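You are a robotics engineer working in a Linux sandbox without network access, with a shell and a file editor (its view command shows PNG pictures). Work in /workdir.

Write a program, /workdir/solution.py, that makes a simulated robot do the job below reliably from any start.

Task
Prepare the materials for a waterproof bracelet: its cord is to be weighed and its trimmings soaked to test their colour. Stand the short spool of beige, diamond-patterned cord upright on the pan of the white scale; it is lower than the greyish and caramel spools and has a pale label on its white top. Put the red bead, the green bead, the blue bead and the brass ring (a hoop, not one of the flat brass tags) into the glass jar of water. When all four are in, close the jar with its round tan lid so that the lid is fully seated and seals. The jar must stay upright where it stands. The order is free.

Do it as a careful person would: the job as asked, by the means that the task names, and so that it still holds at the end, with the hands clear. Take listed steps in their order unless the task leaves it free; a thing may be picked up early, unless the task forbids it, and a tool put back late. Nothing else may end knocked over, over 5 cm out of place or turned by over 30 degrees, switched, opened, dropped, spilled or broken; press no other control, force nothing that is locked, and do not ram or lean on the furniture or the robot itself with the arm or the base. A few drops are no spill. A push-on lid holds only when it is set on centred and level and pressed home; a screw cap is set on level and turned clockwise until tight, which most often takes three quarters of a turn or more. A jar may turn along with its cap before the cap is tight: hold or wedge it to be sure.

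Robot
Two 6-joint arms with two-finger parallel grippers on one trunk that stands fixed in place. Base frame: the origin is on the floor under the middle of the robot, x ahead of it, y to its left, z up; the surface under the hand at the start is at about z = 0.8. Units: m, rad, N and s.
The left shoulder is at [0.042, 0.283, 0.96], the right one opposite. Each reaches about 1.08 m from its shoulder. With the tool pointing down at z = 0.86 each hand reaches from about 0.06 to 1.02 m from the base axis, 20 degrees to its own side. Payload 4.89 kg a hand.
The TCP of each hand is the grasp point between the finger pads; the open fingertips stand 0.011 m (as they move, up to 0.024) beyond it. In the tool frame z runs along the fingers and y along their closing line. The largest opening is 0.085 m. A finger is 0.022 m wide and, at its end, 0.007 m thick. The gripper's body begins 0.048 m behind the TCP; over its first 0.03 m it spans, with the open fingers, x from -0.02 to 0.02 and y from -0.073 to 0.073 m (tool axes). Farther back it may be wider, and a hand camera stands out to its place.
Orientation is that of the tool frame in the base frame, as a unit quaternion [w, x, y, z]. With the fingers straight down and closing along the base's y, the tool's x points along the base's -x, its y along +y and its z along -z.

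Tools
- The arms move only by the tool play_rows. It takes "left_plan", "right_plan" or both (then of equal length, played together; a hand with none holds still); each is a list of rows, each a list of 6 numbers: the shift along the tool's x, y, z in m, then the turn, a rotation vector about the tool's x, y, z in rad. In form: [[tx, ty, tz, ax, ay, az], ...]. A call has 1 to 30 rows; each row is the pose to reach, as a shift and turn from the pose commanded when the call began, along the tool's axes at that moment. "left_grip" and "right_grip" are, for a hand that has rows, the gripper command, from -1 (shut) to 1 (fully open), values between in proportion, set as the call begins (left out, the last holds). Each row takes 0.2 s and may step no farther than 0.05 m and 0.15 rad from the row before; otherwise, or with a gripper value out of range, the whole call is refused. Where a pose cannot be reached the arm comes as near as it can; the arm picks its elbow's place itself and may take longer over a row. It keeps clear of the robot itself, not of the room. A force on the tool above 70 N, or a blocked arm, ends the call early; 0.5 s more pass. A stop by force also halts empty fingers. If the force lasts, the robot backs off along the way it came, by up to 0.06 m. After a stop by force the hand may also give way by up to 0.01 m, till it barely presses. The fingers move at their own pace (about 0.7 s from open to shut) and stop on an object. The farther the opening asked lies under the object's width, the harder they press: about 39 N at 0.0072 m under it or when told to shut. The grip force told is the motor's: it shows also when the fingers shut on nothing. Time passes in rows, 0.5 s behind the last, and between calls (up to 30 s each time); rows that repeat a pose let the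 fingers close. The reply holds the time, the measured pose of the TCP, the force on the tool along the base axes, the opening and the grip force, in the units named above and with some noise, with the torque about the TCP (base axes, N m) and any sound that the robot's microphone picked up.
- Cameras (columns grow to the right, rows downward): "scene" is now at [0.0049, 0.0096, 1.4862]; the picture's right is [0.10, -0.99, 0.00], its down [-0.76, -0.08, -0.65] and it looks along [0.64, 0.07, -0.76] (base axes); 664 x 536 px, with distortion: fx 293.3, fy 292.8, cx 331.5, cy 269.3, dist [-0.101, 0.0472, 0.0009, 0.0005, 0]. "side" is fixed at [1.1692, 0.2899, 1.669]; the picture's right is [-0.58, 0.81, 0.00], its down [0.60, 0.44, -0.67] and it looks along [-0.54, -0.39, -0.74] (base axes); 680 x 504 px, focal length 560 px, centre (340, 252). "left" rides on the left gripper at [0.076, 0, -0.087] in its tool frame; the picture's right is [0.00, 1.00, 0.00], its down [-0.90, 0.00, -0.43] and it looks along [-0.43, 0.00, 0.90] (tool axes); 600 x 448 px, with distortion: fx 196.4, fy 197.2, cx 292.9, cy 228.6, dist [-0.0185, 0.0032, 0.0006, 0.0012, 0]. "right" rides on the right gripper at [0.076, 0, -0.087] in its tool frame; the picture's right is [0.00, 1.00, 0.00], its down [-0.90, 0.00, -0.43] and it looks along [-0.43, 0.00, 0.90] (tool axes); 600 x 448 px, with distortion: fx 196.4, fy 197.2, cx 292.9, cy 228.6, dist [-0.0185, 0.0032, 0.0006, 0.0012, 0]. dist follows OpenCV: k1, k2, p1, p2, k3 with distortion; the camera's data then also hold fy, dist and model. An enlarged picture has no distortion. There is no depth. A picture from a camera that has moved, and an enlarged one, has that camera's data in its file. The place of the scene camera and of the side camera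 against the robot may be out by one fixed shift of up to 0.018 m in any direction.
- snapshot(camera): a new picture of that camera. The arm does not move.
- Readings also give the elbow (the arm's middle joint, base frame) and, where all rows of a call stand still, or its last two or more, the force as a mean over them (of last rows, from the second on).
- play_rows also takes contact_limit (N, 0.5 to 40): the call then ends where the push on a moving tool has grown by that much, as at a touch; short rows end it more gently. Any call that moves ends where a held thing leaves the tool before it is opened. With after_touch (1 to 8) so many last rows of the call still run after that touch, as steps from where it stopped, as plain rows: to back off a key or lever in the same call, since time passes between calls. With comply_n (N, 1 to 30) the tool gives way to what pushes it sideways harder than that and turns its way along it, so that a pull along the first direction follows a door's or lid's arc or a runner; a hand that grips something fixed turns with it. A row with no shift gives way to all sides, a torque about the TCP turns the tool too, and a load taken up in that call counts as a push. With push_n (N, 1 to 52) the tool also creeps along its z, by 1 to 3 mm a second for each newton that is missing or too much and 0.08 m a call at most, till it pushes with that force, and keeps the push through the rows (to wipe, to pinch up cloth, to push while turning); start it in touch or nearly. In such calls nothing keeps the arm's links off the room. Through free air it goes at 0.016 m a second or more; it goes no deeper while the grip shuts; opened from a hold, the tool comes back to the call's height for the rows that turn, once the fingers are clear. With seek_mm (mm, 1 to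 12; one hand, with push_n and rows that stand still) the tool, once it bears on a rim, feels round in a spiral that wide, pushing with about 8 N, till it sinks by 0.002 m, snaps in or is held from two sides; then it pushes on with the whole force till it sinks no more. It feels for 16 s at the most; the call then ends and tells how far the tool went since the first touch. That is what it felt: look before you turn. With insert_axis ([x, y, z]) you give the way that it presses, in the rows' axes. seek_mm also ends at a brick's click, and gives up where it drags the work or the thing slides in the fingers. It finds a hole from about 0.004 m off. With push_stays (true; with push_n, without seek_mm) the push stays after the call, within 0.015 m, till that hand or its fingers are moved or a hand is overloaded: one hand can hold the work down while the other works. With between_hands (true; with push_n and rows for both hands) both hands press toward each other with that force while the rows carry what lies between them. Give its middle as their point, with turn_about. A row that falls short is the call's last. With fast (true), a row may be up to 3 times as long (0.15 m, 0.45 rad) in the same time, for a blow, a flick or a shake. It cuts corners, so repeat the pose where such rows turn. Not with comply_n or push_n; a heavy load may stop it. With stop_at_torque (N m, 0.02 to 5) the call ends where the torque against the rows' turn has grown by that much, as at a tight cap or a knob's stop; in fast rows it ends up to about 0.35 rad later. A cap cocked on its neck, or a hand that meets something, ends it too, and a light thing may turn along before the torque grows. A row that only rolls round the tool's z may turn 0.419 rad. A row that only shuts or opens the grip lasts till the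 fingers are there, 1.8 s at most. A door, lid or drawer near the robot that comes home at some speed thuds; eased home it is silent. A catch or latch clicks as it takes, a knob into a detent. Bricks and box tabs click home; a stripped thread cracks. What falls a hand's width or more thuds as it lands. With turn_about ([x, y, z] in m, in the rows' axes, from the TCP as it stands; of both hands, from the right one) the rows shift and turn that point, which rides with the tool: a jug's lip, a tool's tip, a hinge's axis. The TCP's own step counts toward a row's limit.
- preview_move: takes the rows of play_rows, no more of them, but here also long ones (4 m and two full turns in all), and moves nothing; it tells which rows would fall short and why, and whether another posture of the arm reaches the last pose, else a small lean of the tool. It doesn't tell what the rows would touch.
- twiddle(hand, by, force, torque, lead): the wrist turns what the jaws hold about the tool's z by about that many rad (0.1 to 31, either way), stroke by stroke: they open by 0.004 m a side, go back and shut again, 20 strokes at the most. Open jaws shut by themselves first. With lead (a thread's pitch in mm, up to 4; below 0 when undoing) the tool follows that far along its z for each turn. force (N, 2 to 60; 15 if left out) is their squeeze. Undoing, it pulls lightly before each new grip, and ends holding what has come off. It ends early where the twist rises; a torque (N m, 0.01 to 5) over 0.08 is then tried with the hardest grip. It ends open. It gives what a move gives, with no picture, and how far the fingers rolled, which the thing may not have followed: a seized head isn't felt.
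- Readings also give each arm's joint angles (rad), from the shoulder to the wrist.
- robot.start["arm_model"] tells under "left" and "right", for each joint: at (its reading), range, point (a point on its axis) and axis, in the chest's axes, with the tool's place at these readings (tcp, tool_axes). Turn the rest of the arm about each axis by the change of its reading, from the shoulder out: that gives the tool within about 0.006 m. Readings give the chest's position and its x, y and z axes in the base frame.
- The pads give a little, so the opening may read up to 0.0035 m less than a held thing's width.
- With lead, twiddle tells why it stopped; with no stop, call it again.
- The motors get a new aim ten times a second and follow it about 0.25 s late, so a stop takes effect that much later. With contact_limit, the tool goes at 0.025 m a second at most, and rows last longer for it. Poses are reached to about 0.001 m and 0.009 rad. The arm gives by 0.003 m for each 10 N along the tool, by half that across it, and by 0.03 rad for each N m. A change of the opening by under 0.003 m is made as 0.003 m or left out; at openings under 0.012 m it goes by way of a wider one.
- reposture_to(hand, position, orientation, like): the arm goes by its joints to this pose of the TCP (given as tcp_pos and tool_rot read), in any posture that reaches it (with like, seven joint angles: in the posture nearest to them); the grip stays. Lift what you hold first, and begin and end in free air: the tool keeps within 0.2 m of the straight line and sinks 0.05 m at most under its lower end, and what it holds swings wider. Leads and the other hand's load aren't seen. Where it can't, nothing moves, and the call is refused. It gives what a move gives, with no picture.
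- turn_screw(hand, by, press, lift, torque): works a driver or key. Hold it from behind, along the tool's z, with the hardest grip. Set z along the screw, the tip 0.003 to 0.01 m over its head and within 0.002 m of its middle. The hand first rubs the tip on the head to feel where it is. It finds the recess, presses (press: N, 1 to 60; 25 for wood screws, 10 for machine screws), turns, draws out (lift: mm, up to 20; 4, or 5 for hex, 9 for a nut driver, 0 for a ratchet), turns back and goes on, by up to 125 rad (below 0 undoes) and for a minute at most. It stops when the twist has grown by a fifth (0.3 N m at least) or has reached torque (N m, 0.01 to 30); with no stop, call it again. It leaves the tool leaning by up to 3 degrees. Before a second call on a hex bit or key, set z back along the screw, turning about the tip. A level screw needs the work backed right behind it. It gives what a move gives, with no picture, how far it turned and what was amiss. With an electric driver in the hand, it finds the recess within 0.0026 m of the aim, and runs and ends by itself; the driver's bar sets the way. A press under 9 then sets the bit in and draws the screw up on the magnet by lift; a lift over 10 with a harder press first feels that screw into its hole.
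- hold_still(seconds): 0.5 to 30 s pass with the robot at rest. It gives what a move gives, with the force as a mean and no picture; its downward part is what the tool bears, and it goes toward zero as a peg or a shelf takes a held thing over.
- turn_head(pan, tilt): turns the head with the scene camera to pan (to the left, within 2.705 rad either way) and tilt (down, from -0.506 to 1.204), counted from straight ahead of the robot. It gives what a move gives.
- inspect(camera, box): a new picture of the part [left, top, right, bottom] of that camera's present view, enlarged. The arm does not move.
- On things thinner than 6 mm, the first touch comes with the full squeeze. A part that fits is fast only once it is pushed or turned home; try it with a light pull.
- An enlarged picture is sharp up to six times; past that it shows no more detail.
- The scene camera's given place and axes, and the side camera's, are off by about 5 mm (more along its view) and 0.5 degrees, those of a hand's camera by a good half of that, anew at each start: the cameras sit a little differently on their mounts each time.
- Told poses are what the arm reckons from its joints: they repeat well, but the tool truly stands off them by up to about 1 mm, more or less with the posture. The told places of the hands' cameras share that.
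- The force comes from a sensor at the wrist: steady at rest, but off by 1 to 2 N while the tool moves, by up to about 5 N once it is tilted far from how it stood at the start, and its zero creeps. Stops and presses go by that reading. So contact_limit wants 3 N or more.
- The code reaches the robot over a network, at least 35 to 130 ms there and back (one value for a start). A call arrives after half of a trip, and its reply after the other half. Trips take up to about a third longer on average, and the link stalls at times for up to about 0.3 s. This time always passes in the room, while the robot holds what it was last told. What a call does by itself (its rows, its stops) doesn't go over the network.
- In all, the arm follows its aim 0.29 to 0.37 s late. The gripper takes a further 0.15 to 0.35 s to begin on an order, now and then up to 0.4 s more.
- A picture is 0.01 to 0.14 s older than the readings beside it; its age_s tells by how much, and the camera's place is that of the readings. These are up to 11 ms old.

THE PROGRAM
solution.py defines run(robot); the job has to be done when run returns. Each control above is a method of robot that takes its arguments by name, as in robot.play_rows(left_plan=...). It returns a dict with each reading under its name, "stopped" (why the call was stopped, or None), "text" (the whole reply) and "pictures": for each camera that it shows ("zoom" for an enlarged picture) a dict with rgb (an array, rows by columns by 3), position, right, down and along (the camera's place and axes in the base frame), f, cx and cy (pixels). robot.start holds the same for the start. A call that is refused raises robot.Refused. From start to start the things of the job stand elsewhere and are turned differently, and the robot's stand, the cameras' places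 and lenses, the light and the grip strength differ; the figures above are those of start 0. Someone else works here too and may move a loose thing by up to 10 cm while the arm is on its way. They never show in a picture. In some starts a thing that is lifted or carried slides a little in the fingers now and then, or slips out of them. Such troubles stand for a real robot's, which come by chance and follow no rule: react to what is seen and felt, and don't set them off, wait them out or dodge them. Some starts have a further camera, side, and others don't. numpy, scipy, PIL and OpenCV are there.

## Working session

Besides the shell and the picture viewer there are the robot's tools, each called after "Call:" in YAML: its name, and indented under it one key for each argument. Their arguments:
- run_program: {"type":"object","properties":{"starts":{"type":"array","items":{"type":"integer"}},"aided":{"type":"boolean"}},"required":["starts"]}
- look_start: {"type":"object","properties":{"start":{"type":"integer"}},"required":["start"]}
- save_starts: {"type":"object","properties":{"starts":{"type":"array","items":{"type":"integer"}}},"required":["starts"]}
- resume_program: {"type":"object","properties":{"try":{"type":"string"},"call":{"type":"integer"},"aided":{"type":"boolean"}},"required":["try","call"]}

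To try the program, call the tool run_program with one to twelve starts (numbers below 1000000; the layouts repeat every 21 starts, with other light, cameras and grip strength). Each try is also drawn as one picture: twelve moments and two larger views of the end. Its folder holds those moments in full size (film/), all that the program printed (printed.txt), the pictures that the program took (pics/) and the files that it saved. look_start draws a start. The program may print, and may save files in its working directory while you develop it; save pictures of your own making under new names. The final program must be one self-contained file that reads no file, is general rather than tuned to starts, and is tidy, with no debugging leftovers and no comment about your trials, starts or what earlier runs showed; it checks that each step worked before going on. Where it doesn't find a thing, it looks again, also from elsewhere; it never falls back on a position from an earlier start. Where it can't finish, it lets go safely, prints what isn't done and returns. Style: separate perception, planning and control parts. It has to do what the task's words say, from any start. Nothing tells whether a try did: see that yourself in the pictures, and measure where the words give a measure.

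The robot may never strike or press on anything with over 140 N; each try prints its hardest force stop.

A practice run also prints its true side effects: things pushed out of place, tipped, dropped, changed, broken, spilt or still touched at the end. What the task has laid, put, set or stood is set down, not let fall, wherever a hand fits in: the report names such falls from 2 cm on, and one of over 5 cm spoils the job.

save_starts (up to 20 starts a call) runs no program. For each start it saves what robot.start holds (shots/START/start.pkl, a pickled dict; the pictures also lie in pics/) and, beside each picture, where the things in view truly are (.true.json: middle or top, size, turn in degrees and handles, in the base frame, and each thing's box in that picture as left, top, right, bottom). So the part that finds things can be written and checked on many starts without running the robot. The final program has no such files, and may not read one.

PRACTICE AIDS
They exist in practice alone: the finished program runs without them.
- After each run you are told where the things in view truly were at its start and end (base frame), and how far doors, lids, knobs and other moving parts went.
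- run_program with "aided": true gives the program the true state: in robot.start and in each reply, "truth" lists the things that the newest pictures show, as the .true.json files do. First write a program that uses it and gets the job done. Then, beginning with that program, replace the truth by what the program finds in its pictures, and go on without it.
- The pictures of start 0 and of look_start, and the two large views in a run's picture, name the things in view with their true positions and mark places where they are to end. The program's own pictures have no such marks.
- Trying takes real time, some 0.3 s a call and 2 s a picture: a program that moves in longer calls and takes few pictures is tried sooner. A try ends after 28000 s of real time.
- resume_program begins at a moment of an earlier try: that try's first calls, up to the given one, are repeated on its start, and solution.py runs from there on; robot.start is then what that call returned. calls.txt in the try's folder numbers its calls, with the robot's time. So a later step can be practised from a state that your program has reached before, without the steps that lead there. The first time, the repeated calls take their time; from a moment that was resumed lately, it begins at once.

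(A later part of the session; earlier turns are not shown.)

```bash
cd /workdir/dev/src; cat 24_recognise* 30_planning*
```

```text
# A sighting tells where a thing's foot is and, for the spool and the scale, how it is turned.
Sighting = collections.namedtuple("Sighting", "foot bearing", defaults=[0.0])


def sight_spool(view, centre, half):
    """Low spools with a label, on the table or on the pan, the most beige first; from near they must fit well."""
    slack, agreeing = (0.002, 0.6) if distance(view.position, centre) < 0.4 else (0.0035, 0.0)
    tops = [top.middle for floor in (TABLE, PAN_TOP)
            for top in find_spool_tops(view, centre, half, floor + FLANGE_HEIGHT)
            if abs(top.radius - SPOOL_RADIUS) < slack and top.share > agreeing and label_share(view, top.middle) > 0.3]
    return [Sighting(top - FLANGE_HEIGHT * UP, notch_bearing(view, top + (HUB_HEIGHT - FLANGE_HEIGHT) * UP))
            for top in sorted(tops, key=lambda top: -beige_share(view, top))]


def sight_lid(view, centre, half):
    """Lids on the table or on the jar."""
    return [Sighting(at_height(lid.middle, floor)) for floor in (TABLE, TABLE + LID_RISE)
            for lid in find_lids(view, centre, half, floor + LID_EDGE - TABLE)
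            if abs(lid.radius - LID_RADIUS) < 0.004]


def sight(name, view, centre, half):
    """The sightings of one thing of the job within `half` of a centre, the likeliest first."""
    if name == SPOOL:
        return sight_spool(view, centre, half)
    if name == LID:
        return sight_lid(view, centre, half)
    if name == SCALE:
        return [Sighting(*scale) for scale in find_scales(view, centre, half)]
    if name == JAR:
        places = [jar.middle for jar in find_jars(view, centre, half)]
    else:
        places = find_rings(view, centre, half) if name == RING else find_beads(view, centre, half, name.split()[0])
    return [Sighting(at_height(place, TABLE)) for place in places]


def shows_in_jar(name, view, jar):
    """Whether a bead floats in the jar, or the ring lies on its bottom."""
    plan = Plan(view, jar, WATER_RADIUS, TABLE + 0.007 if name == RING else WATER_LEVEL, 0.0005)
    coloured = is_yellow(plan.colours, 0.15) if name == RING else is_colour(plan.colours, name.split()[0])
    return np.sum(coloured & (distance(plan.points, jar) < WATER_RADIUS)) * plan.cell ** 2 > 100e-6


def litter_round(view, foot, radius):
    """Whatever lies on the table near a small thing, as thin obstacles."""
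    plan = Plan(view, foot, 0.036, TABLE + 0.005, 0.003)
    lying = ~is_bare(plan.colours) & (distance(plan.points, foot) > radius + 0.005)
    return [(x, y, 0.001, TABLE + BEAD_HEIGHT) for x, y, _ in plan.points[lying]]


def tall_spools(view, centre, half):
    """The tops of the spools other than the beige one."""
    beige = [view.slide(spool.foot + FLANGE_HEIGHT * UP, TALL_SPOOL_TOP)
             for spool in sight_spool(view, centre, half)[:1]]
    return [top for top in find_spool_tops(view, centre, half, TALL_SPOOL_TOP)
            if has_bare_bore(view, top.middle) and all(distance(top.middle, other) > 0.03 for other in beige)]


def spool_obstacles(far, near):
    """Obstacles for spools that were seen roughly from afar and, some of them, closely by a hand."""
    near = [top for top in near
            if all(top.share >= other.share or distance(top.middle, other.middle) > 0.04 for other in near)]
    offsets = [close.middle - rough.middle for close, rough in itertools.product(near, far)
               if distance(close.middle, rough.middle) < 0.055]
    shift, doubt = (np.median(offsets, axis=0), 0.008) if offsets else (0.0, 0.03)
    tops = [(top.middle, top.radius) for top in near]
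    tops += [(top.middle + shift, top.radius + doubt) for top in far
             if all(distance(top.middle + shift, close.middle) > 0.04 for close in near)]
    return [(*middle[:2], max(radius, SPOOL_RADIUS), TALL_SPOOL_TOP + 0.006) for middle, radius in tops]


def scale_obstacles(scale):
    """Cylinders that cover the scale's case."""
    return [(*(scale.foot[:2] + back * heading(scale.bearing) + aside * heading(scale.bearing + np.pi / 2)),
             0.058, PAN_TOP + 0.002) for back in (-0.108, -0.033, 0.042) for aside in (-0.043, 0.043)]


WORK_AREA = np.array([0.7, 0.0, TABLE + 0.03]), np.array([0.45, 0.6])


class Eyes:
    """Takes enlarged pictures and makes views of them."""

    def __init__(self, robot, start_poses):
        self.robot, self.start_poses = robot, start_poses
        self.cameras = {name: Camera(picture) for name, picture in robot.start["pictures"].items()}
        self.mounts = {hand: (np.zeros(3), np.zeros(3)) for hand in HANDS}

    def picture(self, name, camera, centre, half):
        box = camera.box_around(centre, half)
        if box is None:
            return self.robot.snapshot(camera=name)["pictures"][name]
        return self.robot.inspect(camera=name, box=box)["pictures"]["zoom"]

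    def overview(self):
        """The work area from the head, in four tiles."""
        centre, half = WORK_AREA[0], np.r_[WORK_AREA[1], 0.0] / 2
        pictures = [self.picture("scene", self.cameras["scene"], centre + half * (x, y, 0), half + (0.02, 0.02, 0))
                    for x in (-1, 1) for y in (-1, 1)]
        return View(pictures, [Camera(picture) for picture in pictures])

    def from_hand(self, hand, pose, centre, half):
        """A level square as the camera of a hand at this pose sees it."""
        start, axes = self.start_poses[hand], tool_axes(pose)
        expected = self.cameras[hand].moved(axes @ tool_axes(start).T, pose[:3] - start[:3], start[:3])
        picture = self.picture(hand, expected, centre, half)
        shift, turn = self.mounts[hand]
        camera = Camera(picture)
        return View([picture], [camera.moved(turns(axes @ turn), axes @ shift, camera.position)])

# ------------------------------------------------------------------------------------------------
# Planning
#
# Obstacles are upright cylinders [x, y, radius, top].
# ------------------------------------------------------------------------------------------------

TRAVEL_HEIGHT = TABLE + 0.19
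UPPER_ARM_BERTH = 0.145


def hand_spheres(opening):
    """Spheres [x, y, z, radius] in the tool frame that cover the gripper and its camera."""
    half, tip = opening / 2, finger_reach(opening)
    spheres = [(0.0, 0.0, z, 0.040) for z in np.linspace(-0.115, -0.21, 5)]
    spheres += [(0.082, 0.0, -0.099, 0.022), (0.055, 0.0, -0.113, 0.012),
                (-0.040, 0.0, -0.094, 0.021), (-0.040, 0.0, -0.110, 0.021)]
    for side in (1, -1):
        spheres += [(x, side * (half + 0.006), z, 0.008)
                    for z in np.linspace(tip - 0.006, tip - 0.04, 4) for x in (-0.005, 0.005)]
        spheres += [(0.0, side * y, z, 0.016)
                    for y, z in np.linspace((half + 0.019, tip - 0.053), (0.056, -0.075), 4)]
        spheres.append((0.0, side * 0.02, -0.072, 0.025))
    return np.array(spheres)


class Arm:
    """Closed-form kinematics of one arm in its elbow-up posture."""

    def __init__(self, hand, start):
        model = start["arm_model"][hand]
        chest = np.array(start["chest position"])
        points, axes = np.array(model["point"]) + chest, np.array(model["axis"])
        to_tcp = np.array(model["tcp"]) + chest - points[5]
        self.side, self.base = SIDE[hand], points[0]
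        self.upper = np.linalg.norm(np.cross(points[3] - points[1], axes[1]))
        self.fore = np.linalg.norm(np.cross(points[4] - points[3], axes[1]))
        self.offset = abs((points[5] - points[0]) @ axes[1])
        self.link, self.tool = abs(to_tcp @ axes[5]), abs(to_tcp @ axes[6])
        self.roll_limit = np.abs(model["range"][6]).min() - 0.12

    def posture(self, poses):
        """The places of the arm's joints, its last joint angle and the reach it has to spare."""
        axes = tool_axes(poses)
        across, fingers = axes[..., 0], axes[..., 2]
        wrist = poses[..., :3] - self.tool * fingers
        radius = np.maximum(distance(wrist, self.base), self.offset)
        swing = bearing(wrist - self.base) + self.side * np.arcsin(self.offset / radius)
        outward = np.stack([np.cos(swing), np.sin(swing), np.zeros_like(swing)], -1)
        pitch = np.arctan2((fingers * outward).sum(-1), -fingers[..., 2])[..., None]
        link = outward * np.cos(pitch) + UP * np.sin(pitch)
        fore_end = wrist - self.link * link
        out, up = ((fore_end - self.base) * outward).sum(-1), fore_end[..., 2] - self.base[2]
        span = np.hypot(out, up)
        rise = np.arctan2(up, out) + np.arccos(np.clip(
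            (span ** 2 + self.upper ** 2 - self.fore ** 2) / (2 * span * self.upper), -1, 1))
        elbow = self.base + self.upper * (outward * np.cos(rise)[..., None] + UP * np.sin(rise)[..., None])
        twist = -np.arctan2((np.cross(across, link) * fingers).sum(-1), -(link * across).sum(-1))
        return dict(axes=axes, wrist=wrist, fore_end=fore_end, elbow=elbow, swing=swing, twist=twist,
                    outside=self.side * np.cross(UP, outward), out=out, spare=self.upper + self.fore - span)

    def reaches(self, poses, spare=0.006):
        posture = self.posture(np.asarray(poses, float))
        return (posture["spare"] > spare) & (posture["out"] > 0.12) & (abs(posture["twist"]) < self.roll_limit)

    def unwound(self, pose):
        """The same pose with its roll counted as the wrist has to turn for it."""
        pose = np.array(pose, float)
        posture = self.posture(pose)
        pose[3] += 2 * np.pi * np.round((posture["swing"] + posture["twist"] - pose[3]) / (2 * np.pi))
        return pose

    def spheres(self, poses, opening):
        """The centres and the radii of spheres that cover the hand and the forearm at each pose."""
        posture, hand = self.posture(poses), hand_spheres(opening)
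        centres = [poses[..., None, :3] + hand[:, :3] @ np.swapaxes(posture["axes"], -1, -2)]
        radii = [hand[:, 3]]
        wrist, fore_end, outside = posture["wrist"], posture["fore_end"], posture["outside"]
        for a, b, radius in ((wrist, fore_end, 0.050), (fore_end, fore_end + 0.14 * outside, 0.058),
                             (fore_end + 0.127 * outside, posture["elbow"], 0.058)):
            share = np.linspace(0, 1, 5)[:, None]
            centres.append(a[..., None, :] * (1 - share) + b[..., None, :] * share)
            radii.append(np.full(5, radius))
        return np.concatenate(centres, -2), np.concatenate(radii)

    def clearance(self, poses, opening, obstacles):
        """The least distance between the arm and the obstacles at each pose; below 0 if out of reach."""
        centres, radii = self.spheres(poses, opening)
        gaps = np.ones(centres.shape[:-1])
        for x, y, radius, top in obstacles:
            beside = np.maximum(distance(centres, (x, y)) - radius, 0)
            gaps = np.minimum(gaps, np.hypot(beside, np.maximum(centres[..., 2] - top, 0)) - radii)
        return np.where(self.reaches(poses), gaps.min(-1), -1.0)

    def room_beside(self, poses, opening, other, other_poses):
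        """The least distance from the other arm at each pair of poses, with a wide berth round its upper arm."""
        (own, own_radii), (others, radii) = self.spheres(poses, opening), other.spheres(other_poses, opening)
        posture = other.posture(other_poses)
        upper = np.linspace(other.base, posture["elbow"], 6, axis=1) - other.offset * posture["outside"][:, None]
        others, radii = np.concatenate([others, upper], 1), np.r_[radii, np.full(6, UPPER_ARM_BERTH)]
        return (np.linalg.norm(own[:, :, None] - others[:, None], axis=-1) - own_radii[:, None] - radii).min((1, 2))

    def within_reach(self, pose):
        """The pose, drawn in toward the shoulder as far as the arm needs."""
        inward = np.r_[heading(bearing(self.base - pose[:3])), 0.0]
        for pull in np.arange(0.0, 0.4, 0.01):
            if self.posture(shifted(pose, pull * inward))["spare"] > 0.012:
                break
        return shifted(pose, pull * inward)


CAMERA_MOUNT = np.array([0.076, 0.0, -0.087])
ROLLS = np.radians(np.arange(-180, 180, 10))


def viewpoints(arm, target, tilt, aside, height=TRAVEL_HEIGHT):
    """Reachable poses from which the hand camera sees a target, `aside` rad off the tool's axis."""
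    ray = np.array([-np.sin(aside), 0.0, np.cos(aside)])
    camera_height = place_of(CAMERA_MOUNT, np.r_[0.0, 0.0, height, 0.0, -tilt, 0.0])[2]
    sighted = CAMERA_MOUNT + ray * (camera_height - target[2]) / np.cos(tilt - aside)
    poses = np.array([arm.unwound(pose_with(sighted, target, roll, tilt)) for roll in ROLLS])
    return poses[arm.reaches(poses)]


def plan_look(arm, roll, foot, slanted=False):
    """The pose, rolled about so far, that looks down on a thing as steeply as the arm can, or a little aslant."""
    views = ((0.0, 0.0), (0.35, 0.3), (0.7, 0.35), (0.7, 0.0), (0.9, 0.0))
    for tilt, aside in views[2:] + views[:2] if slanted else views:
        poses = viewpoints(arm, foot + (FLANGE_HEIGHT if slanted else 0.03) * UP, tilt, aside,
                           TRAVEL_HEIGHT + foot[2] - TABLE)
        if len(poses):
            return poses[np.argmin(abs(poses[:, 3] - roll))]
    return None


def plan_calibration(arm, target):
    """Poses that show the hand camera one target from several sides and distances."""
    chosen = []
    for share, aside, rise in ((0.0, 0.3, 0.0), (0.33, 0.0, 0.07), (0.67, 0.3, 0.07), (1.0, 0.0, 0.0)):
        poses = viewpoints(arm, target, 0.0, aside, TRAVEL_HEIGHT + rise)
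        if len(poses):
            middle = arm.posture(poses)["swing"].mean()
            chosen.append(poses[np.argmin(abs(poses[:, 3] - middle - (share - 0.5) * 1.5 * np.pi))])
    return chosen
```

```bash
cd /workdir/dev/src; cat 32_plans* 40_control*
```

```text
def plan_transit(arm, now, goal):
    """Up to the travel height, across, and down to a goal."""
    return [arm.within_reach(at_height(pose, max(pose[2], TRAVEL_HEIGHT))) for pose in (now, goal)] + [goal]


def plan_pick(arm, now, place, opening, obstacles, litter, floor=TABLE):
    """The pose at which the fingertips stand on a level floor, on both sides of a place.

    Where room is short the hand tilts; its lowest corner then stands `back` from the place.
    """
    for slant, back in ((0.0, PAD_HALF_WIDTH), (0.2, 0.004), (0.4, 0.004), (0.4, 0.013), (0.6, 0.011)):
        grips = [pose_with([-way * PAD_HALF_WIDTH, 0.0, finger_reach(opening)], [way * back, 0.0, 0.0],
                           0.0, way * slant) for way in (1, -1)]
        poses = np.concatenate([placed(grip, at_height(place, floor), ROLLS) for grip in grips])
        room = arm.clearance(poses, opening, obstacles)
        score = (np.minimum(room, 0.015) + np.minimum(arm.clearance(poses, opening, litter), 0.01)
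                 - 0.0005 * abs(poses[:, 3] - now[3]))
        if room.max() > 0.003:
            return arm.unwound(poses[np.argmax(np.where(room > 0.003, score, -1))])
    raise Trouble("there is no room for the fingers")


def plan_release(arm, now, jar, opening, obstacles):
    """The pose that holds a small thing as deep in the jar's mouth as the fingers fit."""
    wall = [(*(jar[:2] + (JAR_RADIUS - 0.0015) * heading(angle)), 0.003, JAR_RIM) for angle in ROLLS]
    for depth, tilt in itertools.product((0.04, 0.035, 0.025, 0.015), (0.0, 0.2, -0.2, 0.4, -0.4, 0.6, -0.6)):
        grip = pose_with([0.0, 0.0, finger_reach(opening) - depth / np.cos(tilt)], np.zeros(3), 0.0, tilt)
        poses = placed(grip, at_height(jar, JAR_RIM), ROLLS)
        fitting = arm.clearance(poses, opening, wall + obstacles) > 0.003
        poses = poses[fitting & arm.reaches(shifted(poses, 0.05 * UP))]
        if len(poses):
            return arm.unwound(poses[np.argmin(abs(poses[:, 3] - now[3]))])
    raise Trouble("the jar is out of reach")


# The spool is wider than the jaws open: it is pinched with one finger in its bore and the other
# outside its upper flange.  The inner finger holds only on the wall between two notches.

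PINCH_OPENING, PINCH_WIDTH, PINCH_DEPTH, PINCH_BANK = 0.052, 0.0418, 0.0035, 0.12

Carry = collections.namedtuple("Carry", "hand grip route angles")


def pinch_grip(tilt, finger):
    """The pose about the spool's foot for a hand that heads along x with this finger (1 or -1) in the bore."""
    corner = np.array([-PAD_HALF_WIDTH, finger * (PINCH_OPENING + PAD_THICKNESS) / 2, finger_reach(PINCH_OPENING)])
    axes = turns([-PINCH_BANK * finger, 0.0, 0.0]) @ tool_axes([0.0, 0.0, 0.0, np.pi, tilt, 0.0])
    return pose_from_axes((HUB_HEIGHT - PINCH_DEPTH) * UP - axes @ corner, axes)


def plan_routes(start, goal, obstacles, count=12):
    """Ways with one bend for the spool's foot, as low as the things under it allow; the best first."""
    across = np.r_[heading(bearing(goal - start) + np.pi / 2), 0.0]
    bends = np.array([start + along * (goal - start) + aside * across
                      for along in (0.2, 0.35, 0.5, 0.7) for aside in np.arange(-0.2, 0.201, 0.01)])[:, None]
    share = np.linspace(0, 1, 21)[:, None]
    routes = np.concatenate([start + share * (bends - start), bends + share[1:] * (goal - bends)], 1)
    heights, crowding = np.full(routes.shape[:2], TABLE + 0.03), 0.0
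    for x, y, radius, top in obstacles:
        gaps = distance(routes, (x, y)) - radius - SPOOL_RADIUS
        margin = min(0.009, max(0.002, gaps[0, 0] - 0.001))
        heights = np.where(gaps < margin, np.maximum(heights, top + 0.012), heights)
        crowding = crowding + (top > PAN_TOP + 0.02) * np.clip(0.025 - gaps.min(1), 0, 0.025)
    routes[..., 2] = ndimage.maximum_filter1d(heights, 3, axis=1)
    cost = (distance(routes[:, 1:], routes[:, :-1]) * (routes[:, 1:, 2] - TABLE)).sum(1) + routes[..., 2].max(1)
    return routes[np.argsort(cost + 0.3 * crowding)[:count]]


def plan_pinches(arm, spool, notch, obstacles):
    """The grips and headings with which an arm can pinch the spool, the surest first."""
    pinches = []
    for tilt, finger, off in itertools.product((0.7, 0.78), (1, -1), (0.0, 0.1, -0.1, 0.2, -0.2)):
        grip = pinch_grip(tilt, finger)
        angles = notch + np.radians(np.arange(30, 360, 60)) + off - finger * np.pi / 2
        poses = placed(grip, spool, angles)
        room = arm.clearance(poses, PINCH_OPENING, obstacles)
        pinches += [(abs(off) - 10 * min(gap, 0.015), grip, angle)
                    for angle, gap, free in zip(angles, room, arm.reaches(shifted(poses, 0.04 * UP)))
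                    if gap > 0.004 and free]
    return [pinch[1:] for pinch in sorted(pinches, key=lambda pinch: pinch[0])]


def plan_carry(arms, spool, notch, goals, obstacles):
    """How to pinch the spool and bring it to the first of the goals that an arm can bring it to."""
    pinches = [(hand, *pinch) for hand in sorted(HANDS, key=lambda hand: distance(spool, arms[hand].base))
               for pinch in plan_pinches(arms[hand], spool, notch, obstacles)]
    swings = np.array(sorted(np.radians(np.arange(-120, 121, 10)), key=abs))
    for goal in goals:
        ends = [swings[arms[hand].reaches(placed(grip, goal + 0.04 * UP, angle + swings))]
                for hand, grip, angle in pinches]
        for route in plan_routes(spool, goal, obstacles):
            for (hand, grip, angle), turning in zip(pinches, ends):
                ways = angle + turning[:, None] * np.linspace(0, 1, len(route))
                for way in ways[arms[hand].reaches(placed(grip, route, ways)).all(1)][:3]:
                    if arms[hand].clearance(placed(grip, route, way), PINCH_OPENING, obstacles).min() > 0.004:
                        return Carry(hand, grip, route, way)
    raise Trouble("no arm can bring the spool to the pan")


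# The lid too is wider than the jaws open: the open fingers of each hand form a V, and the two
# hands cradle the lid between them.

CRADLE_OPENING, CRADLE_GAP, CRADLE_WIDE = 0.024, 0.012, 0.05
CRADLE_CORNER = np.array([PAD_HALF_WIDTH, 0.0, finger_reach(CRADLE_OPENING)])  # what touches the lid
LID_CARRY_HEIGHT = JAR_RIM + 0.03


class Cradle(collections.namedtuple("Cradle", "tilt")):
    """The hold of two tilted hands that face each other across the lid."""

    def poses(self, lid, angle, gap=0.0):
        """Each hand's pose for the lid's foot at a place, with a gap between the fingers and the lid."""
        away = np.sqrt(LID_RADIUS ** 2 - CRADLE_OPENING ** 2 / 4) + gap
        height = 2 * PAD_HALF_WIDTH * np.sin(self.tilt) + 0.0026
        grip = pose_with(CRADLE_CORNER, [-away, 0.0, height], np.pi, self.tilt)
        return {hand: placed(grip, lid, angle - SIDE[hand] * np.pi / 2) for hand in HANDS}

    def apart(self, arms, lid, angles, gap):
        """The least distance of the two arms from each other."""
        poses = self.poses(lid, angles, gap)
        return np.minimum(*(arms[hand].room_beside(poses[hand], CRADLE_OPENING, arms[other], poses[other])
                            for hand, other in itertools.permutations(HANDS)))

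    def room(self, arms, lid, angles, gap, obstacles):
        """The least distance of the two arms from the obstacles and from each other."""
        poses = self.poses(lid, angles, gap)
        return np.min([self.apart(arms, lid, angles, gap)]
                      + [arms[hand].clearance(poses[hand], CRADLE_OPENING, obstacles) for hand in HANDS], axis=0)


def plan_cradle(arms, lid, goal, jar, obstacles):
    """The cradle, the lid's route to a goal at its carrying height and the angles along it; or None."""
    angles = np.radians(np.arange(-130, 131, 5))
    route = np.linspace(at_height(lid, LID_CARRY_HEIGHT), at_height(goal, LID_CARRY_HEIGHT), 13)

    def room(cradle, foot):
        beside = obstacles + ([(*jar[:2], JAR_RADIUS, JAR_RIM)] if foot[2] == TABLE else [])
        return np.min([cradle.room(arms, foot, angles, gap, beside) for gap in (0.0, CRADLE_GAP)]
                      + [cradle.apart(arms, at_height(foot, TRAVEL_HEIGHT), angles, CRADLE_WIDE)], axis=0)
    cradles = [Cradle(tilt) for tilt in (0.61, 0.7, 0.78, 0.55)]
    rooms = [(room(cradle, lid), room(cradle, goal)) for cradle in cradles]
    for least in (0.01, 0.004):
        for cradle, (at_lid, at_goal) in zip(cradles, rooms):
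            pairs = itertools.product(angles[at_lid > least], angles[at_goal > least])
            for first, last in sorted(pairs, key=lambda pair: 3 * abs(pair[0] - pair[1]) + abs(sum(pair)))[:20]:
                way = np.linspace(first, last, len(route))
                if cradle.room(arms, route, way, 0.0, obstacles).min() > least:
                    return cradle, route, way
    return None


def plan_drag(arms, lid, bare_places, seat, obstacles):
    """A place on a clear way toward bare table from which the two hands can carry the lid to its seat."""
    standing = np.array(obstacles + [(*seat[:2], JAR_RADIUS, JAR_RIM)])
    for share, bare in itertools.product((0.35, 0.7, 1.0), sorted(bare_places, key=lambda bare: distance(bare, lid))):
        way = np.linspace(lid, lid + share * (bare - lid), 12)
        gaps = (distance(way[:, None], standing) - standing[:, 2] - LID_RADIUS).min(1)
        if gaps.min() >= min(gaps[0], 0.01) and plan_cradle(arms, way[-1], seat, seat, obstacles):
            return way[-1]
    raise Trouble("there is no clear way to slide the lid")


# ------------------------------------------------------------------------------------------------
# Control
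# ------------------------------------------------------------------------------------------------

ROW_TURN, ROWS_PER_CALL = 0.13, 21
BRISK, GENTLE, CREEPING = 0.04, 0.015, 0.003  # the length of a row
PARKED = {hand: np.array([0.48, SIDE[hand] * 0.58, 1.17, 0.0, 0.0, 0.0]) for hand in HANDS}


def ramp(rows):
    """Shares of the way for a move worth so many full rows, with a gentle start and end."""
    for count in itertools.count(1):
        order = np.arange(1, count + 1)
        steps = np.minimum(1.0, np.minimum(order, order[::-1]) / 3)
        if steps.sum() >= rows:
            return np.cumsum(steps) / steps.sum()


def paced(corners, step):
    """Evenly paced poses [row, hand] along straight legs through corners [corner, hand]."""
    change = np.diff(corners, axis=0)
    turn = abs(change[..., 3]) + np.linalg.norm(change[..., 4:], axis=-1)
    rows = np.maximum(np.linalg.norm(change[..., :3], axis=-1) / step, turn / min(ROW_TURN, 5 * step)).max(1)
    total = np.r_[0.0, np.cumsum(rows + 1e-6)]
    return interpolate.interp1d(total / total[-1], corners, axis=0)(np.minimum(ramp(total[-1]), 1.0))


def rows_from(start, poses):
    """The poses as shifts and turns in the tool frame of the start pose."""
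    axes = tool_axes(start)
    turn = Rotation.from_matrix(axes.T @ tool_axes(poses)).as_rotvec()
    return np.hstack([(poses[:, :3] - start[:3]) @ axes, turn]).round(6).tolist()


class Body:
    """Moves the arms and keeps the newest readings."""

    def __init__(self, robot):
        self.robot, self.reading, self.snaps = robot, robot.start, 0
        self.arms = {hand: Arm(hand, robot.start) for hand in HANDS}
        self.aim = {hand: self.pose(hand) for hand in HANDS}
        self.asked = dict.fromkeys(HANDS, MAX_OPENING)

    def call(self, control, **arguments):
        try:
            self.reading = getattr(self.robot, control)(**arguments)
        except self.robot.Refused as refusal:
            raise Trouble(f"the robot refused a move: {refusal}") from refusal
        self.snaps += any(line.startswith("heard") and "snap" in line for line in self.reading["text"].splitlines())
        return self.reading["stopped"]

    def pose(self, hand):
        axes = Rotation.from_quat(np.roll(self.reading[hand + "_tool_rot"], -1)).as_matrix()
        return self.arms[hand].unwound(pose_from_axes(self.reading[hand + "_tcp_pos"], axes))

    def force(self, hand):
        return np.array(self.reading[hand + "_force"])

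    def opening(self, hand):
        return self.reading[hand + "_grip_width"]

    def follow(self, starts, ways, step, rounded=False, **options):
        """Plays each hand's way, slowing at its corners unless `rounded`; returns why it stopped, or None."""
        hands = list(ways)
        corners = np.array([[starts[hand]] + [self.arms[hand].unwound(pose) for pose in np.atleast_2d(ways[hand])]
                            for hand in hands]).swapaxes(0, 1)
        legs = [corners] if rounded else [corners[i:i + 2] for i in range(len(corners) - 1)]
        path = np.concatenate([corners[:1]] + [paced(leg, step) for leg in legs])
        for first in range(0, len(path) - 1, ROWS_PER_CALL):
            part = path[first:first + ROWS_PER_CALL + 1]
            plans = {hand + "_plan": rows_from(part[0, i], part[1:, i]) for i, hand in enumerate(hands)}
            if self.call("play_rows", **plans, **options):
                self.aim.update({hand: self.pose(hand) for hand in hands})
                return self.reading["stopped"]
        self.aim.update(zip(hands, path[-1]))
        return None

    def move(self, ways, step=BRISK):
        """Moves hands through free air, from where they are measured to be.

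        Fingers that come off something they rested on end a call early; the move then goes on.
        """
        for _ in range(3):
            stopped = self.follow({hand: self.pose(hand) for hand in ways}, ways, step)
            if not stopped or "left the tool" not in stopped:
                break
        if stopped:
            raise Trouble(stopped)

    def steer(self, ways, step=GENTLE, **options):
        """Moves hands on from their last aims, so that a push is kept; returns why it stopped, or None."""
        return self.follow(self.aim, ways, step, **options)

    def feel(self, ways, limit=3, step=CREEPING):
        """Moves slowly and stops at a touch; returns whether it stopped."""
        return bool(self.steer(ways, step, contact_limit=limit))

    def settle(self, poses):
        """Moves to poses near by and takes out what is left of the error."""
        for _ in range(2):
            errors = np.array([self.pose(hand) - self.arms[hand].unwound(pose) for hand, pose in poses.items()])
            if abs(errors[:, :3]).max() > 0.0004 or abs(errors[:, 3:]).max() > 0.006:
                self.move(poses, GENTLE)

    def is_at(self, hand, pose):
        return abs(self.pose(hand) - self.arms[hand].unwound(pose)).max() < 0.008

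    def travel(self, goals):
        """Brings hands to poses by way of the travel height, after parking a hand that has no goal."""
        for poses in ({hand: PARKED[hand] for hand in HANDS if hand not in goals}, goals):
            ways = {hand: plan_transit(self.arms[hand], self.pose(hand), pose)
                    for hand, pose in poses.items() if not self.is_at(hand, pose)}
            if ways:
                self.move(ways)

    def grip(self, opening, *hands):
        """Drives the fingers of these hands to an opening."""
        command = float(np.clip(2 * opening / MAX_OPENING - 1, -1, 1))
        self.call("play_rows", **{hand + "_plan": [[0.0] * 6] * 5 for hand in hands},
                  **{hand + "_grip": command for hand in hands})
        self.asked.update(dict.fromkeys(hands, opening))

    def holds(self, hand):
        """Whether something keeps the fingers from the opening asked."""
        return self.opening(hand) > self.asked[hand] + 0.003

    def press(self, hand, force):
        """Pushes down from a touch until the push has grown to a force, and draws back."""
        touch = self.aim[hand]
        self.feel({hand: shifted(touch, -0.025 * UP)}, force)
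        self.move({hand: shifted(touch, 0.02 * UP)}, GENTLE)

    def rest(self):
        self.call("hold_still", seconds=0.5)
```

```bash
cd /workdir/dev/src; cat 50_scout* 52_job*
```

```text
# ------------------------------------------------------------------------------------------------
# The job
# ------------------------------------------------------------------------------------------------

SEARCH_SPOTS = [np.array([x, y, TABLE]) for x in (0.45, 0.65, 0.85) for y in (-0.4, -0.2, 0.0, 0.2, 0.4)]
WIDE, CLOSE = 0.12, 0.03  # how far beyond a thing's own size a look reaches


class Scout:
    """Carries the hand cameras to where they see things, and remembers what they saw."""

    def __init__(self, body):
        self.body, self.eyes = body, Eyes(body.robot, dict(body.aim))
        self.seen, self.rough_spools, self.spools, self.calibrated = {}, [], [], set()

    def nearest_hand(self, place):
        return min(HANDS, key=lambda hand: distance(place, self.body.arms[hand].base))

    def obstacles(self, *without):
        """The things that stand in the way, as last seen."""
        cylinders = self.spools + (scale_obstacles(self.seen[SCALE]) if SCALE in self.seen else [])
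        for name, height in ((JAR, JAR_RIM - TABLE), (LID, LID_TOP - TABLE), (SPOOL, HUB_HEIGHT)):
            if name in self.seen and name not in without:
                x, y, z = self.seen[name].foot
                cylinders.append((x, y, RADIUS[name], z + height))
        return cylinders

    def view(self, hand, foot, half, height=0.02):
        return self.eyes.from_hand(hand, self.body.pose(hand), foot + height * UP, half)

    def look(self, foot, slanted=False, hand=None, roll=None):
        """Brings a hand camera over a place; returns the hand, or None if the place is out of reach."""
        hand = hand or self.nearest_hand(foot)
        pose = plan_look(self.body.arms[hand], self.body.pose(hand)[3] if roll is None else roll, foot, slanted)
        if pose is None:
            return None
        self.body.travel({hand: pose})
        return hand

    def spot(self, name, hand, foot, margin):
        """Takes a picture from where a hand is; returns it and the thing's sighting nearest to a place."""
        half = RADIUS[name] + margin
        view = self.view(hand, foot, half, {SPOOL: FLANGE_HEIGHT, JAR: WATER_LEVEL - TABLE}.get(name, 0.005))
        sightings = sight(name, view, foot, half)
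        if name in BEADS:
            sightings = [bead for bead in sightings
                         if all(distance(bead.foot, (x, y)) > radius for x, y, radius, _ in self.obstacles(LID))]
        return view, min(sightings, key=lambda sighting: distance(sighting.foot, foot), default=None)

    def overview(self):
        self.body.travel({})
        return self.eyes.overview()

    def candidates(self, name, overview):
        """What could be a thing in an overview, as far as it is within reach."""
        reach = 0.93 if name in BEADS else 1.06
        return [sighting for sighting in sight(name, overview, *WORK_AREA)
                if min(distance(sighting.foot, arm.base) for arm in self.body.arms.values()) < reach]

    def survey(self):
        """Notes roughly where everything is."""
        overview = self.overview()
        for name in RADIUS:
            self.seen.update((name, sighting) for sighting in self.candidates(name, overview)[:1])
        self.rough_spools = tall_spools(overview, *WORK_AREA)
        self.spools = spool_obstacles(self.rough_spools, [])

    def guesses(self, name):
        """Where to look for a thing: where it was last seen, where the head sees it, then all over."""
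        if name in self.seen:
            yield self.seen[name].foot
        yield from (sighting.foot for sighting in self.candidates(name, self.overview())[:3])
        yield from SEARCH_SPOTS

    def find(self, name):
        """Looks for a thing until a close look shows it; returns that view."""
        for foot in self.guesses(name):
            for margin in (WIDE, CLOSE):
                hand = self.look(foot, slanted=name == SPOOL)
                view, sighting = self.spot(name, hand, foot, margin) if hand else (None, None)
                if sighting is None:
                    break
                foot = sighting.foot
            else:
                self.seen[name] = sighting
                return view
        self.seen.pop(name, None)
        raise Trouble(f"the {name} is nowhere to be seen")

    def between_hands(self, name):
        """The mean of the places at which the two arms, each a little off, reckon a thing that has been found."""
        foot = self.seen[name].foot
        other = next(hand for hand in HANDS if hand != self.nearest_hand(foot))
        sighting = self.spot(name, other, foot, CLOSE)[1] if self.look(foot, hand=other) else None
        return (foot + sighting.foot) / 2 if sighting and np.linalg.norm(sighting.foot - foot) < 0.005 else foot

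    def confirm(self, name, hand):
        """Makes sure from where a hand is that a thing has stayed in its place; returns that place."""
        foot = self.seen[name].foot
        sighting = self.spot(name, hand, foot, CLOSE)[1]
        if sighting is None or distance(sighting.foot, foot) > 0.005:
            raise Trouble(f"the {name} is no longer where it was")
        return sighting.foot

    def calibrate(self, hand):
        """Finds how a hand's camera sits on its mount by looking at the lid from several sides."""
        self.find(LID)
        foot, sightings = self.seen[LID].foot, []
        for pose in plan_calibration(self.body.arms[hand], at_height(foot, LID_TOP)):
            self.body.travel({hand: pose})
            view = self.view(hand, foot, 0.075)
            for lid in find_lids(view, foot, 0.075)[:1]:
                near_side = ((lid.edge - lid.middle) * (view.position - lid.edge))[:, :2].sum(1) < -0.0002
                sightings.append((self.body.pose(hand), view.position, lid.edge[near_side]))
        if len(sightings) >= 2:
            shift, turn, misfit = fit_mount(sightings)
            if misfit < 0.0008:
                self.eyes.mounts[hand] = shift, turn
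                self.calibrated.add(hand)

    def map_spools(self):
        """Measures where the spools round the beige one stand, from two sides since the fingers hide some."""
        foot, near = self.seen[SPOOL].foot, []
        for roll in (np.pi / 2, -np.pi / 2):
            hand = self.look(foot + 0.1 * UP, roll=roll)
            near += tall_spools(self.view(hand, foot, 0.3, FLANGE_HEIGHT), foot, 0.3) if hand else []
        self.spools = [spool for spool in spool_obstacles(self.rough_spools, near) if distance(spool[:2], foot) > 0.07]

    def confirm_jar(self, hand):
        """Makes sure from above its mouth that the jar has stayed in its place."""
        foot = self.seen[JAR].foot
        if not shows_jar_at(self.view(hand, foot, JAR_RADIUS + CLOSE, WATER_LEVEL - TABLE), foot):
            raise Trouble("the jar is no longer where it was")

    def sees_in_jar(self, name):
        view = self.find(JAR)
        return shows_in_jar(name, view, self.seen[JAR].foot)


ATTEMPTS = 8
TRIMMINGS = (RING, *BEADS)
SQUEEZE, PRESSES = 16, (32, 40)  # the forces with which the lid is held and pressed home


def attempt(goal, action):
    """The result of an action, or None if it ran into trouble."""
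    try:
        return action()
    except Trouble as trouble:
        print(f"{goal}: {trouble}")
        return None


def achieve(goal, act, check):
    """Tries a step until its check holds; returns whether it does."""
    for _ in range(ATTEMPTS):
        attempt(goal, act)
        if attempt(goal, check):
            return True
    return False


class Job:
    """The steps of the job, each with its check."""

    def __init__(self, robot):
        self.body = Body(robot)
        self.scout = Scout(self.body)
        self.bare_places = []  # where things have been taken off the table

    def foot(self, name):
        """Where a thing was last seen; one that is not known is looked for first."""
        if name not in self.scout.seen:
            self.scout.find(name)
        return self.scout.seen[name].foot

    def prepare(self):
        """Calibrates the hand cameras and measures what stands in the way."""
        scout = self.scout
        scout.survey()
        for hand in reversed(HANDS):
            achieve(f"{hand} camera calibrated", lambda: scout.calibrate(hand), lambda: hand in scout.calibrated)
        for name in (SCALE, JAR, SPOOL):
            attempt(f"{name} found", lambda: scout.find(name))
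        if SPOOL in scout.seen:
            scout.map_spools()

    def bear(self, hand, way, **options):
        """Carries a held thing along a way and makes sure that it is still held."""
        stopped = self.body.steer({hand: way}, **options)
        if stopped or not self.body.holds(hand):
            raise Trouble(stopped or "the thing slipped out of the fingers")

    # The spool

    def pinch_spool(self, hand, pinch):
        body = self.body
        body.travel({hand: body.arms[hand].within_reach(at_height(pinch, TRAVEL_HEIGHT))})
        body.grip(PINCH_OPENING, hand)
        body.move({hand: shifted(pinch, 0.02 * UP - 0.08 * tool_axes(pinch)[:, 2])})
        self.scout.confirm(SPOOL, hand)
        body.move({hand: shifted(pinch, 0.02 * UP)})
        body.settle({hand: shifted(pinch, 0.012 * UP)})
        if body.feel({hand: pinch}):
            raise Trouble("the finger missed the spool's bore")
        body.settle({hand: pinch})
        body.grip(PINCH_WIDTH - 0.012, hand)
        if not -0.002 < body.opening(hand) - PINCH_WIDTH < 0.0009:
            body.grip(PINCH_OPENING, hand)
            raise Trouble("the pinch does not sit on the spool")

    def weigh_spool(self):
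        body, scout = self.body, self.scout
        pan = self.foot(SCALE)
        scout.find(SPOOL)
        spool = scout.seen[SPOOL]
        goals = [pan] + [pan + np.r_[0.015 * heading(bearing(arm.base - pan)), 0.0] for arm in body.arms.values()]
        hand, grip, route, angles = plan_carry(body.arms, *spool, goals, scout.obstacles(SPOOL))
        way, floor = placed(grip, route, angles), TABLE
        self.pinch_spool(hand, placed(grip, spool.foot, angles[0]))
        try:
            self.bear(hand, way[:1], step=0.006)
            self.bear(hand, way, rounded=True)
            scout.seen[SPOOL], floor = Sighting(at_height(route[-1], PAN_TOP)), PAN_TOP
        finally:
            if body.holds(hand):
                body.feel({hand: at_height(body.aim[hand], grip[2] + floor - 0.002)})
            body.grip(PINCH_OPENING, hand)
            body.move({hand: shifted(body.pose(hand), 0.03 * UP)}, GENTLE)

    def spool_is_on_pan(self):
        self.scout.find(SPOOL)
        if self.foot(SPOOL)[2] != PAN_TOP:
            return False
        self.scout.find(SCALE)
        return distance(self.foot(SPOOL), self.foot(SCALE)) < PAN_HALF - SPOOL_RADIUS

    # The trimmings

    def pick(self, name):
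        """Takes a bead or the ring off the table; returns the hand that holds it."""
        body, scout = self.body, self.scout
        view, width = scout.find(name), 2 * RADIUS[name]
        foot, opening = self.foot(name), width + 0.013
        hand = scout.nearest_hand(foot)
        stand = plan_pick(body.arms[hand], body.pose(hand), foot, opening, scout.obstacles(),
                          litter_round(view, foot, RADIUS[name]))
        body.grip(opening, hand)
        body.travel({hand: body.arms[hand].within_reach(at_height(stand, TRAVEL_HEIGHT))})
        if body.feel({hand: shifted(stand, 0.06 * UP)}, 8, 0.01):
            raise Trouble("the hand met something on its way down")
        stand = shifted(stand, scout.confirm(name, hand) - foot)
        body.settle({hand: shifted(stand, 0.025 * UP)})
        if not body.feel({hand: shifted(stand, 0.006 * UP)}, step=0.005):
            body.feel({hand: shifted(stand, -0.005 * UP)})
        if body.pose(hand)[2] > stand[2] + 0.002:
            raise Trouble("the fingers came down on something")
        if name in BEADS:  # the thin ring is taken with the fingertips on the table
            body.move({hand: shifted(body.pose(hand), 0.002 * UP)}, GENTLE)
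        body.grip(width - 0.009, hand)
        if not body.holds(hand) or body.opening(hand) > width + 0.004:
            body.grip(opening, hand)
            raise Trouble("the fingers did not close on it")
        self.bare_places.append(foot)
        return hand

    def release_in_jar(self, hand, width, jar):
        body, scout, arm = self.body, self.scout, self.body.arms[hand]
        opening = width + 0.006
        release = plan_release(arm, body.pose(hand), jar, opening, scout.obstacles(JAR))
        above = at_height(release, JAR_RIM + 0.055)
        self.bear(hand, plan_transit(arm, body.pose(hand), above), step=BRISK)
        scout.confirm_jar(hand)
        body.settle({hand: at_height(release, JAR_RIM + 0.035)})
        if body.feel({hand: release}, 4, 0.005):
            raise Trouble("the hand stopped short in the jar's mouth")
        body.grip(opening, hand)
        body.move({hand: above})

    def soak(self, name):
        body, width, jar = self.body, 2 * RADIUS[name], self.foot(JAR)
        hand = self.pick(name)
        taken = body.pose(hand)
        try:
            self.release_in_jar(hand, width, jar)
        except Trouble:
            if body.holds(hand):
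                body.travel({hand: shifted(taken, 0.02 * UP)})
                body.feel({hand: taken})
                body.grip(width + 0.006, hand)
            raise

    # The lid

    def cradle_lid(self, cradle, lid, angle):
        """Squeezes the lid between the hands; returns their gap and a function that tells the squeeze."""
        body = self.body
        body.travel({})
        body.grip(CRADLE_OPENING, *HANDS)
        body.travel(cradle.poses(at_height(lid, TRAVEL_HEIGHT), angle, CRADLE_WIDE))
        body.move(cradle.poses(lid + 0.11 * UP, angle, CRADLE_GAP))
        body.move(cradle.poses(lid + 0.06 * UP, angle, CRADLE_GAP))
        self.scout.confirm(LID, self.scout.nearest_hand(lid))
        body.settle(cradle.poses(lid + 0.03 * UP, angle, CRADLE_GAP))
        if body.feel(cradle.poses(lid, angle, CRADLE_GAP), 4, 0.005):
            raise Trouble("a hand came down on something")
        body.settle(cradle.poses(lid, angle, 0.004))
        body.rest()
        free = {hand: body.force(hand) for hand in HANDS}

        def squeeze():
            return min(np.linalg.norm((body.force(hand) - free[hand])[:2]) for hand in HANDS)
        for gap in np.arange(-0.005, -0.0125, -0.001):
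            body.steer(cradle.poses(lid, angle, gap), CREEPING)
            if squeeze() > SQUEEZE:
                return gap, squeeze
        raise Trouble("the lid is not between the hands")

    def carry_lid(self, lid, goal, cradle, route, angles):
        """Carries the lid from where it lies to a place on the table or to its seat on the jar."""
        body = self.body
        try:
            gap, squeeze = self.cradle_lid(cradle, lid, angles[0])
            for place, angle, step in ((lid + 0.01 * UP, angles[0], 0.004), (route[0], angles[0], GENTLE),
                                       (route, angles, GENTLE), (goal + 0.016 * UP, angles[-1], GENTLE)):
                stopped = body.steer(cradle.poses(place, angle, gap), step, rounded=True)
                if squeeze() < SQUEEZE / 2:
                    raise Trouble("the lid slipped out of the hands")
                if stopped:
                    body.feel({hand: at_height(body.aim[hand], TABLE) for hand in HANDS}, 5)
                    raise Trouble(stopped)
            self.scout.seen[LID] = Sighting(goal)
            self.centre_lid(goal)
            body.feel({hand: shifted(body.aim[hand], -0.02 * UP) for hand in HANDS}, 5)
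        finally:
            self.part_hands()

    def centre_lid(self, goal):
        """Takes out what the arms give under the squeeze, so that the held lid is level and over its goal."""
        body = self.body
        for _ in range(3):
            corners = {hand: place_of(CRADLE_CORNER, body.pose(hand)) for hand in HANDS}
            middle = np.mean(list(corners.values()), axis=0)
            errors = {hand: np.r_[(goal - middle)[:2], middle[2] - corners[hand][2]] for hand in HANDS}
            if np.abs(list(errors.values())).max() < 0.0005:
                break
            body.steer({hand: shifted(body.aim[hand], errors[hand]) for hand in HANDS}, CREEPING)

    def part_hands(self):
        """Draws the leaning hands back from what they held, and parks them."""
        body = self.body
        apart = {hand: shifted(body.pose(hand), np.r_[-0.015 * heading(bearing(body.pose(hand)[4:])), 0.0])
                 for hand in HANDS}
        if body.steer(apart, 0.005):
            body.move(apart, 0.005)
        body.move({hand: at_height(apart[hand], max(apart[hand][2], TRAVEL_HEIGHT)) for hand in HANDS})
        body.travel({})

    def touch_lid(self):
        """Sets shut fingers on the middle of the lid; returns the hand and how far too high the lid lies."""
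        body, lid = self.body, self.foot(LID)
        hand = self.scout.nearest_hand(lid)
        obstacles = self.scout.obstacles(LID) if lid[2] == TABLE else []
        touch = plan_pick(body.arms[hand], body.pose(hand), lid, 0.0, obstacles, [], lid[2] + LID_TOP - TABLE)
        body.grip(0.0, hand)
        body.travel({hand: shifted(touch, 0.03 * UP)})
        body.settle({hand: shifted(touch, 0.02 * UP)})
        if not body.feel({hand: shifted(touch, -0.005 * UP)}):
            raise Trouble("the fingers did not meet the lid")
        return hand, body.pose(hand)[2] - touch[2]

    def drag_lid(self, place):
        """Slides the lid over the table under the fingertips."""
        body = self.body
        hand, _ = self.touch_lid()
        body.steer({hand: shifted(body.aim[hand], place - self.foot(LID))}, 0.008, push_n=6)
        body.move({hand: shifted(body.pose(hand), 0.03 * UP)}, GENTLE)
        self.scout.seen[LID] = Sighting(place)

    def plan_lid(self, lid, goal):
        return plan_cradle(self.body.arms, lid, goal, self.foot(JAR), self.scout.obstacles(LID, JAR))

    def put_lid_on(self):
        """Sets the lid on the jar, after sliding it to where both hands fit round it if need be."""
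        scout = self.scout
        scout.find(JAR)
        seat = at_height(scout.between_hands(JAR), TABLE + LID_RISE)
        if not self.plan_lid(self.foot(LID), seat):
            self.drag_lid(plan_drag(self.body.arms, self.foot(LID), self.bare_places, seat, scout.obstacles(LID, JAR)))
            scout.find(LID)
        lid = scout.between_hands(LID)
        plan = self.plan_lid(lid, seat)
        if not plan:
            raise Trouble("the two hands cannot get round the lid")
        self.bare_places.append(lid)
        self.body.snaps = 0
        self.carry_lid(lid, seat, *plan)

    def take_lid_off(self):
        """Lays a lid that will not go home back on the table."""
        self.scout.find(LID)
        for place in reversed(self.bare_places):
            plan = self.plan_lid(self.foot(LID), place)
            if plan:
                return self.carry_lid(self.foot(LID), place, *plan)
        raise Trouble("there is no place for the lid")

    def seat_lid(self):
        """Presses the lid home if it lies in the jar's mouth; returns whether it has snapped in."""
        for force in PRESSES:
            self.scout.find(LID)
            if not self.lid_is_on_jar():
                raise Trouble("the lid is not on the jar")
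            hand, proud = self.touch_lid()
            if proud > 0.003:
                return False
            self.body.press(hand, force)
            if self.body.snaps:
                return True
        return False

    def lid_is_on_jar(self):
        return self.foot(LID)[2] > TABLE and distance(self.foot(LID), self.foot(JAR)) < JAR_RADIUS

    def close_jar(self):
        self.scout.find(LID)
        if not self.lid_is_on_jar():
            self.put_lid_on()
        if not self.seat_lid():
            self.take_lid_off()

    def lid_is_home(self):
        return self.body.snaps > 0 and self.lid_is_on_jar() and self.touch_lid()[1] < 0.002

    def do(self):
        """Does all steps; returns the goals that were not reached."""
        weighed, closed = "spool on the scale", "jar closed"
        attempt("things found", self.prepare)
        done = {weighed: achieve(weighed, self.weigh_spool, self.spool_is_on_pan)}
        for name in TRIMMINGS:
            goal = f"{name} in the jar"
            done[goal] = achieve(goal, lambda: self.soak(name), lambda: self.scout.sees_in_jar(name))
        soaking = all(done[f"{name} in the jar"] for name in TRIMMINGS)
        done[closed] = soaking and achieve(closed, self.close_jar, self.lid_is_home)
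        if not attempt(weighed, self.spool_is_on_pan):
            done[weighed] = achieve(weighed, self.weigh_spool, self.spool_is_on_pan)
        attempt("hands clear", lambda: self.body.travel({}))
        return [goal for goal, reached in done.items() if not reached]


def run(robot):
    undone = Job(robot).do()
    print("Not done: " + ", ".join(undone) if undone else "All done.")
```

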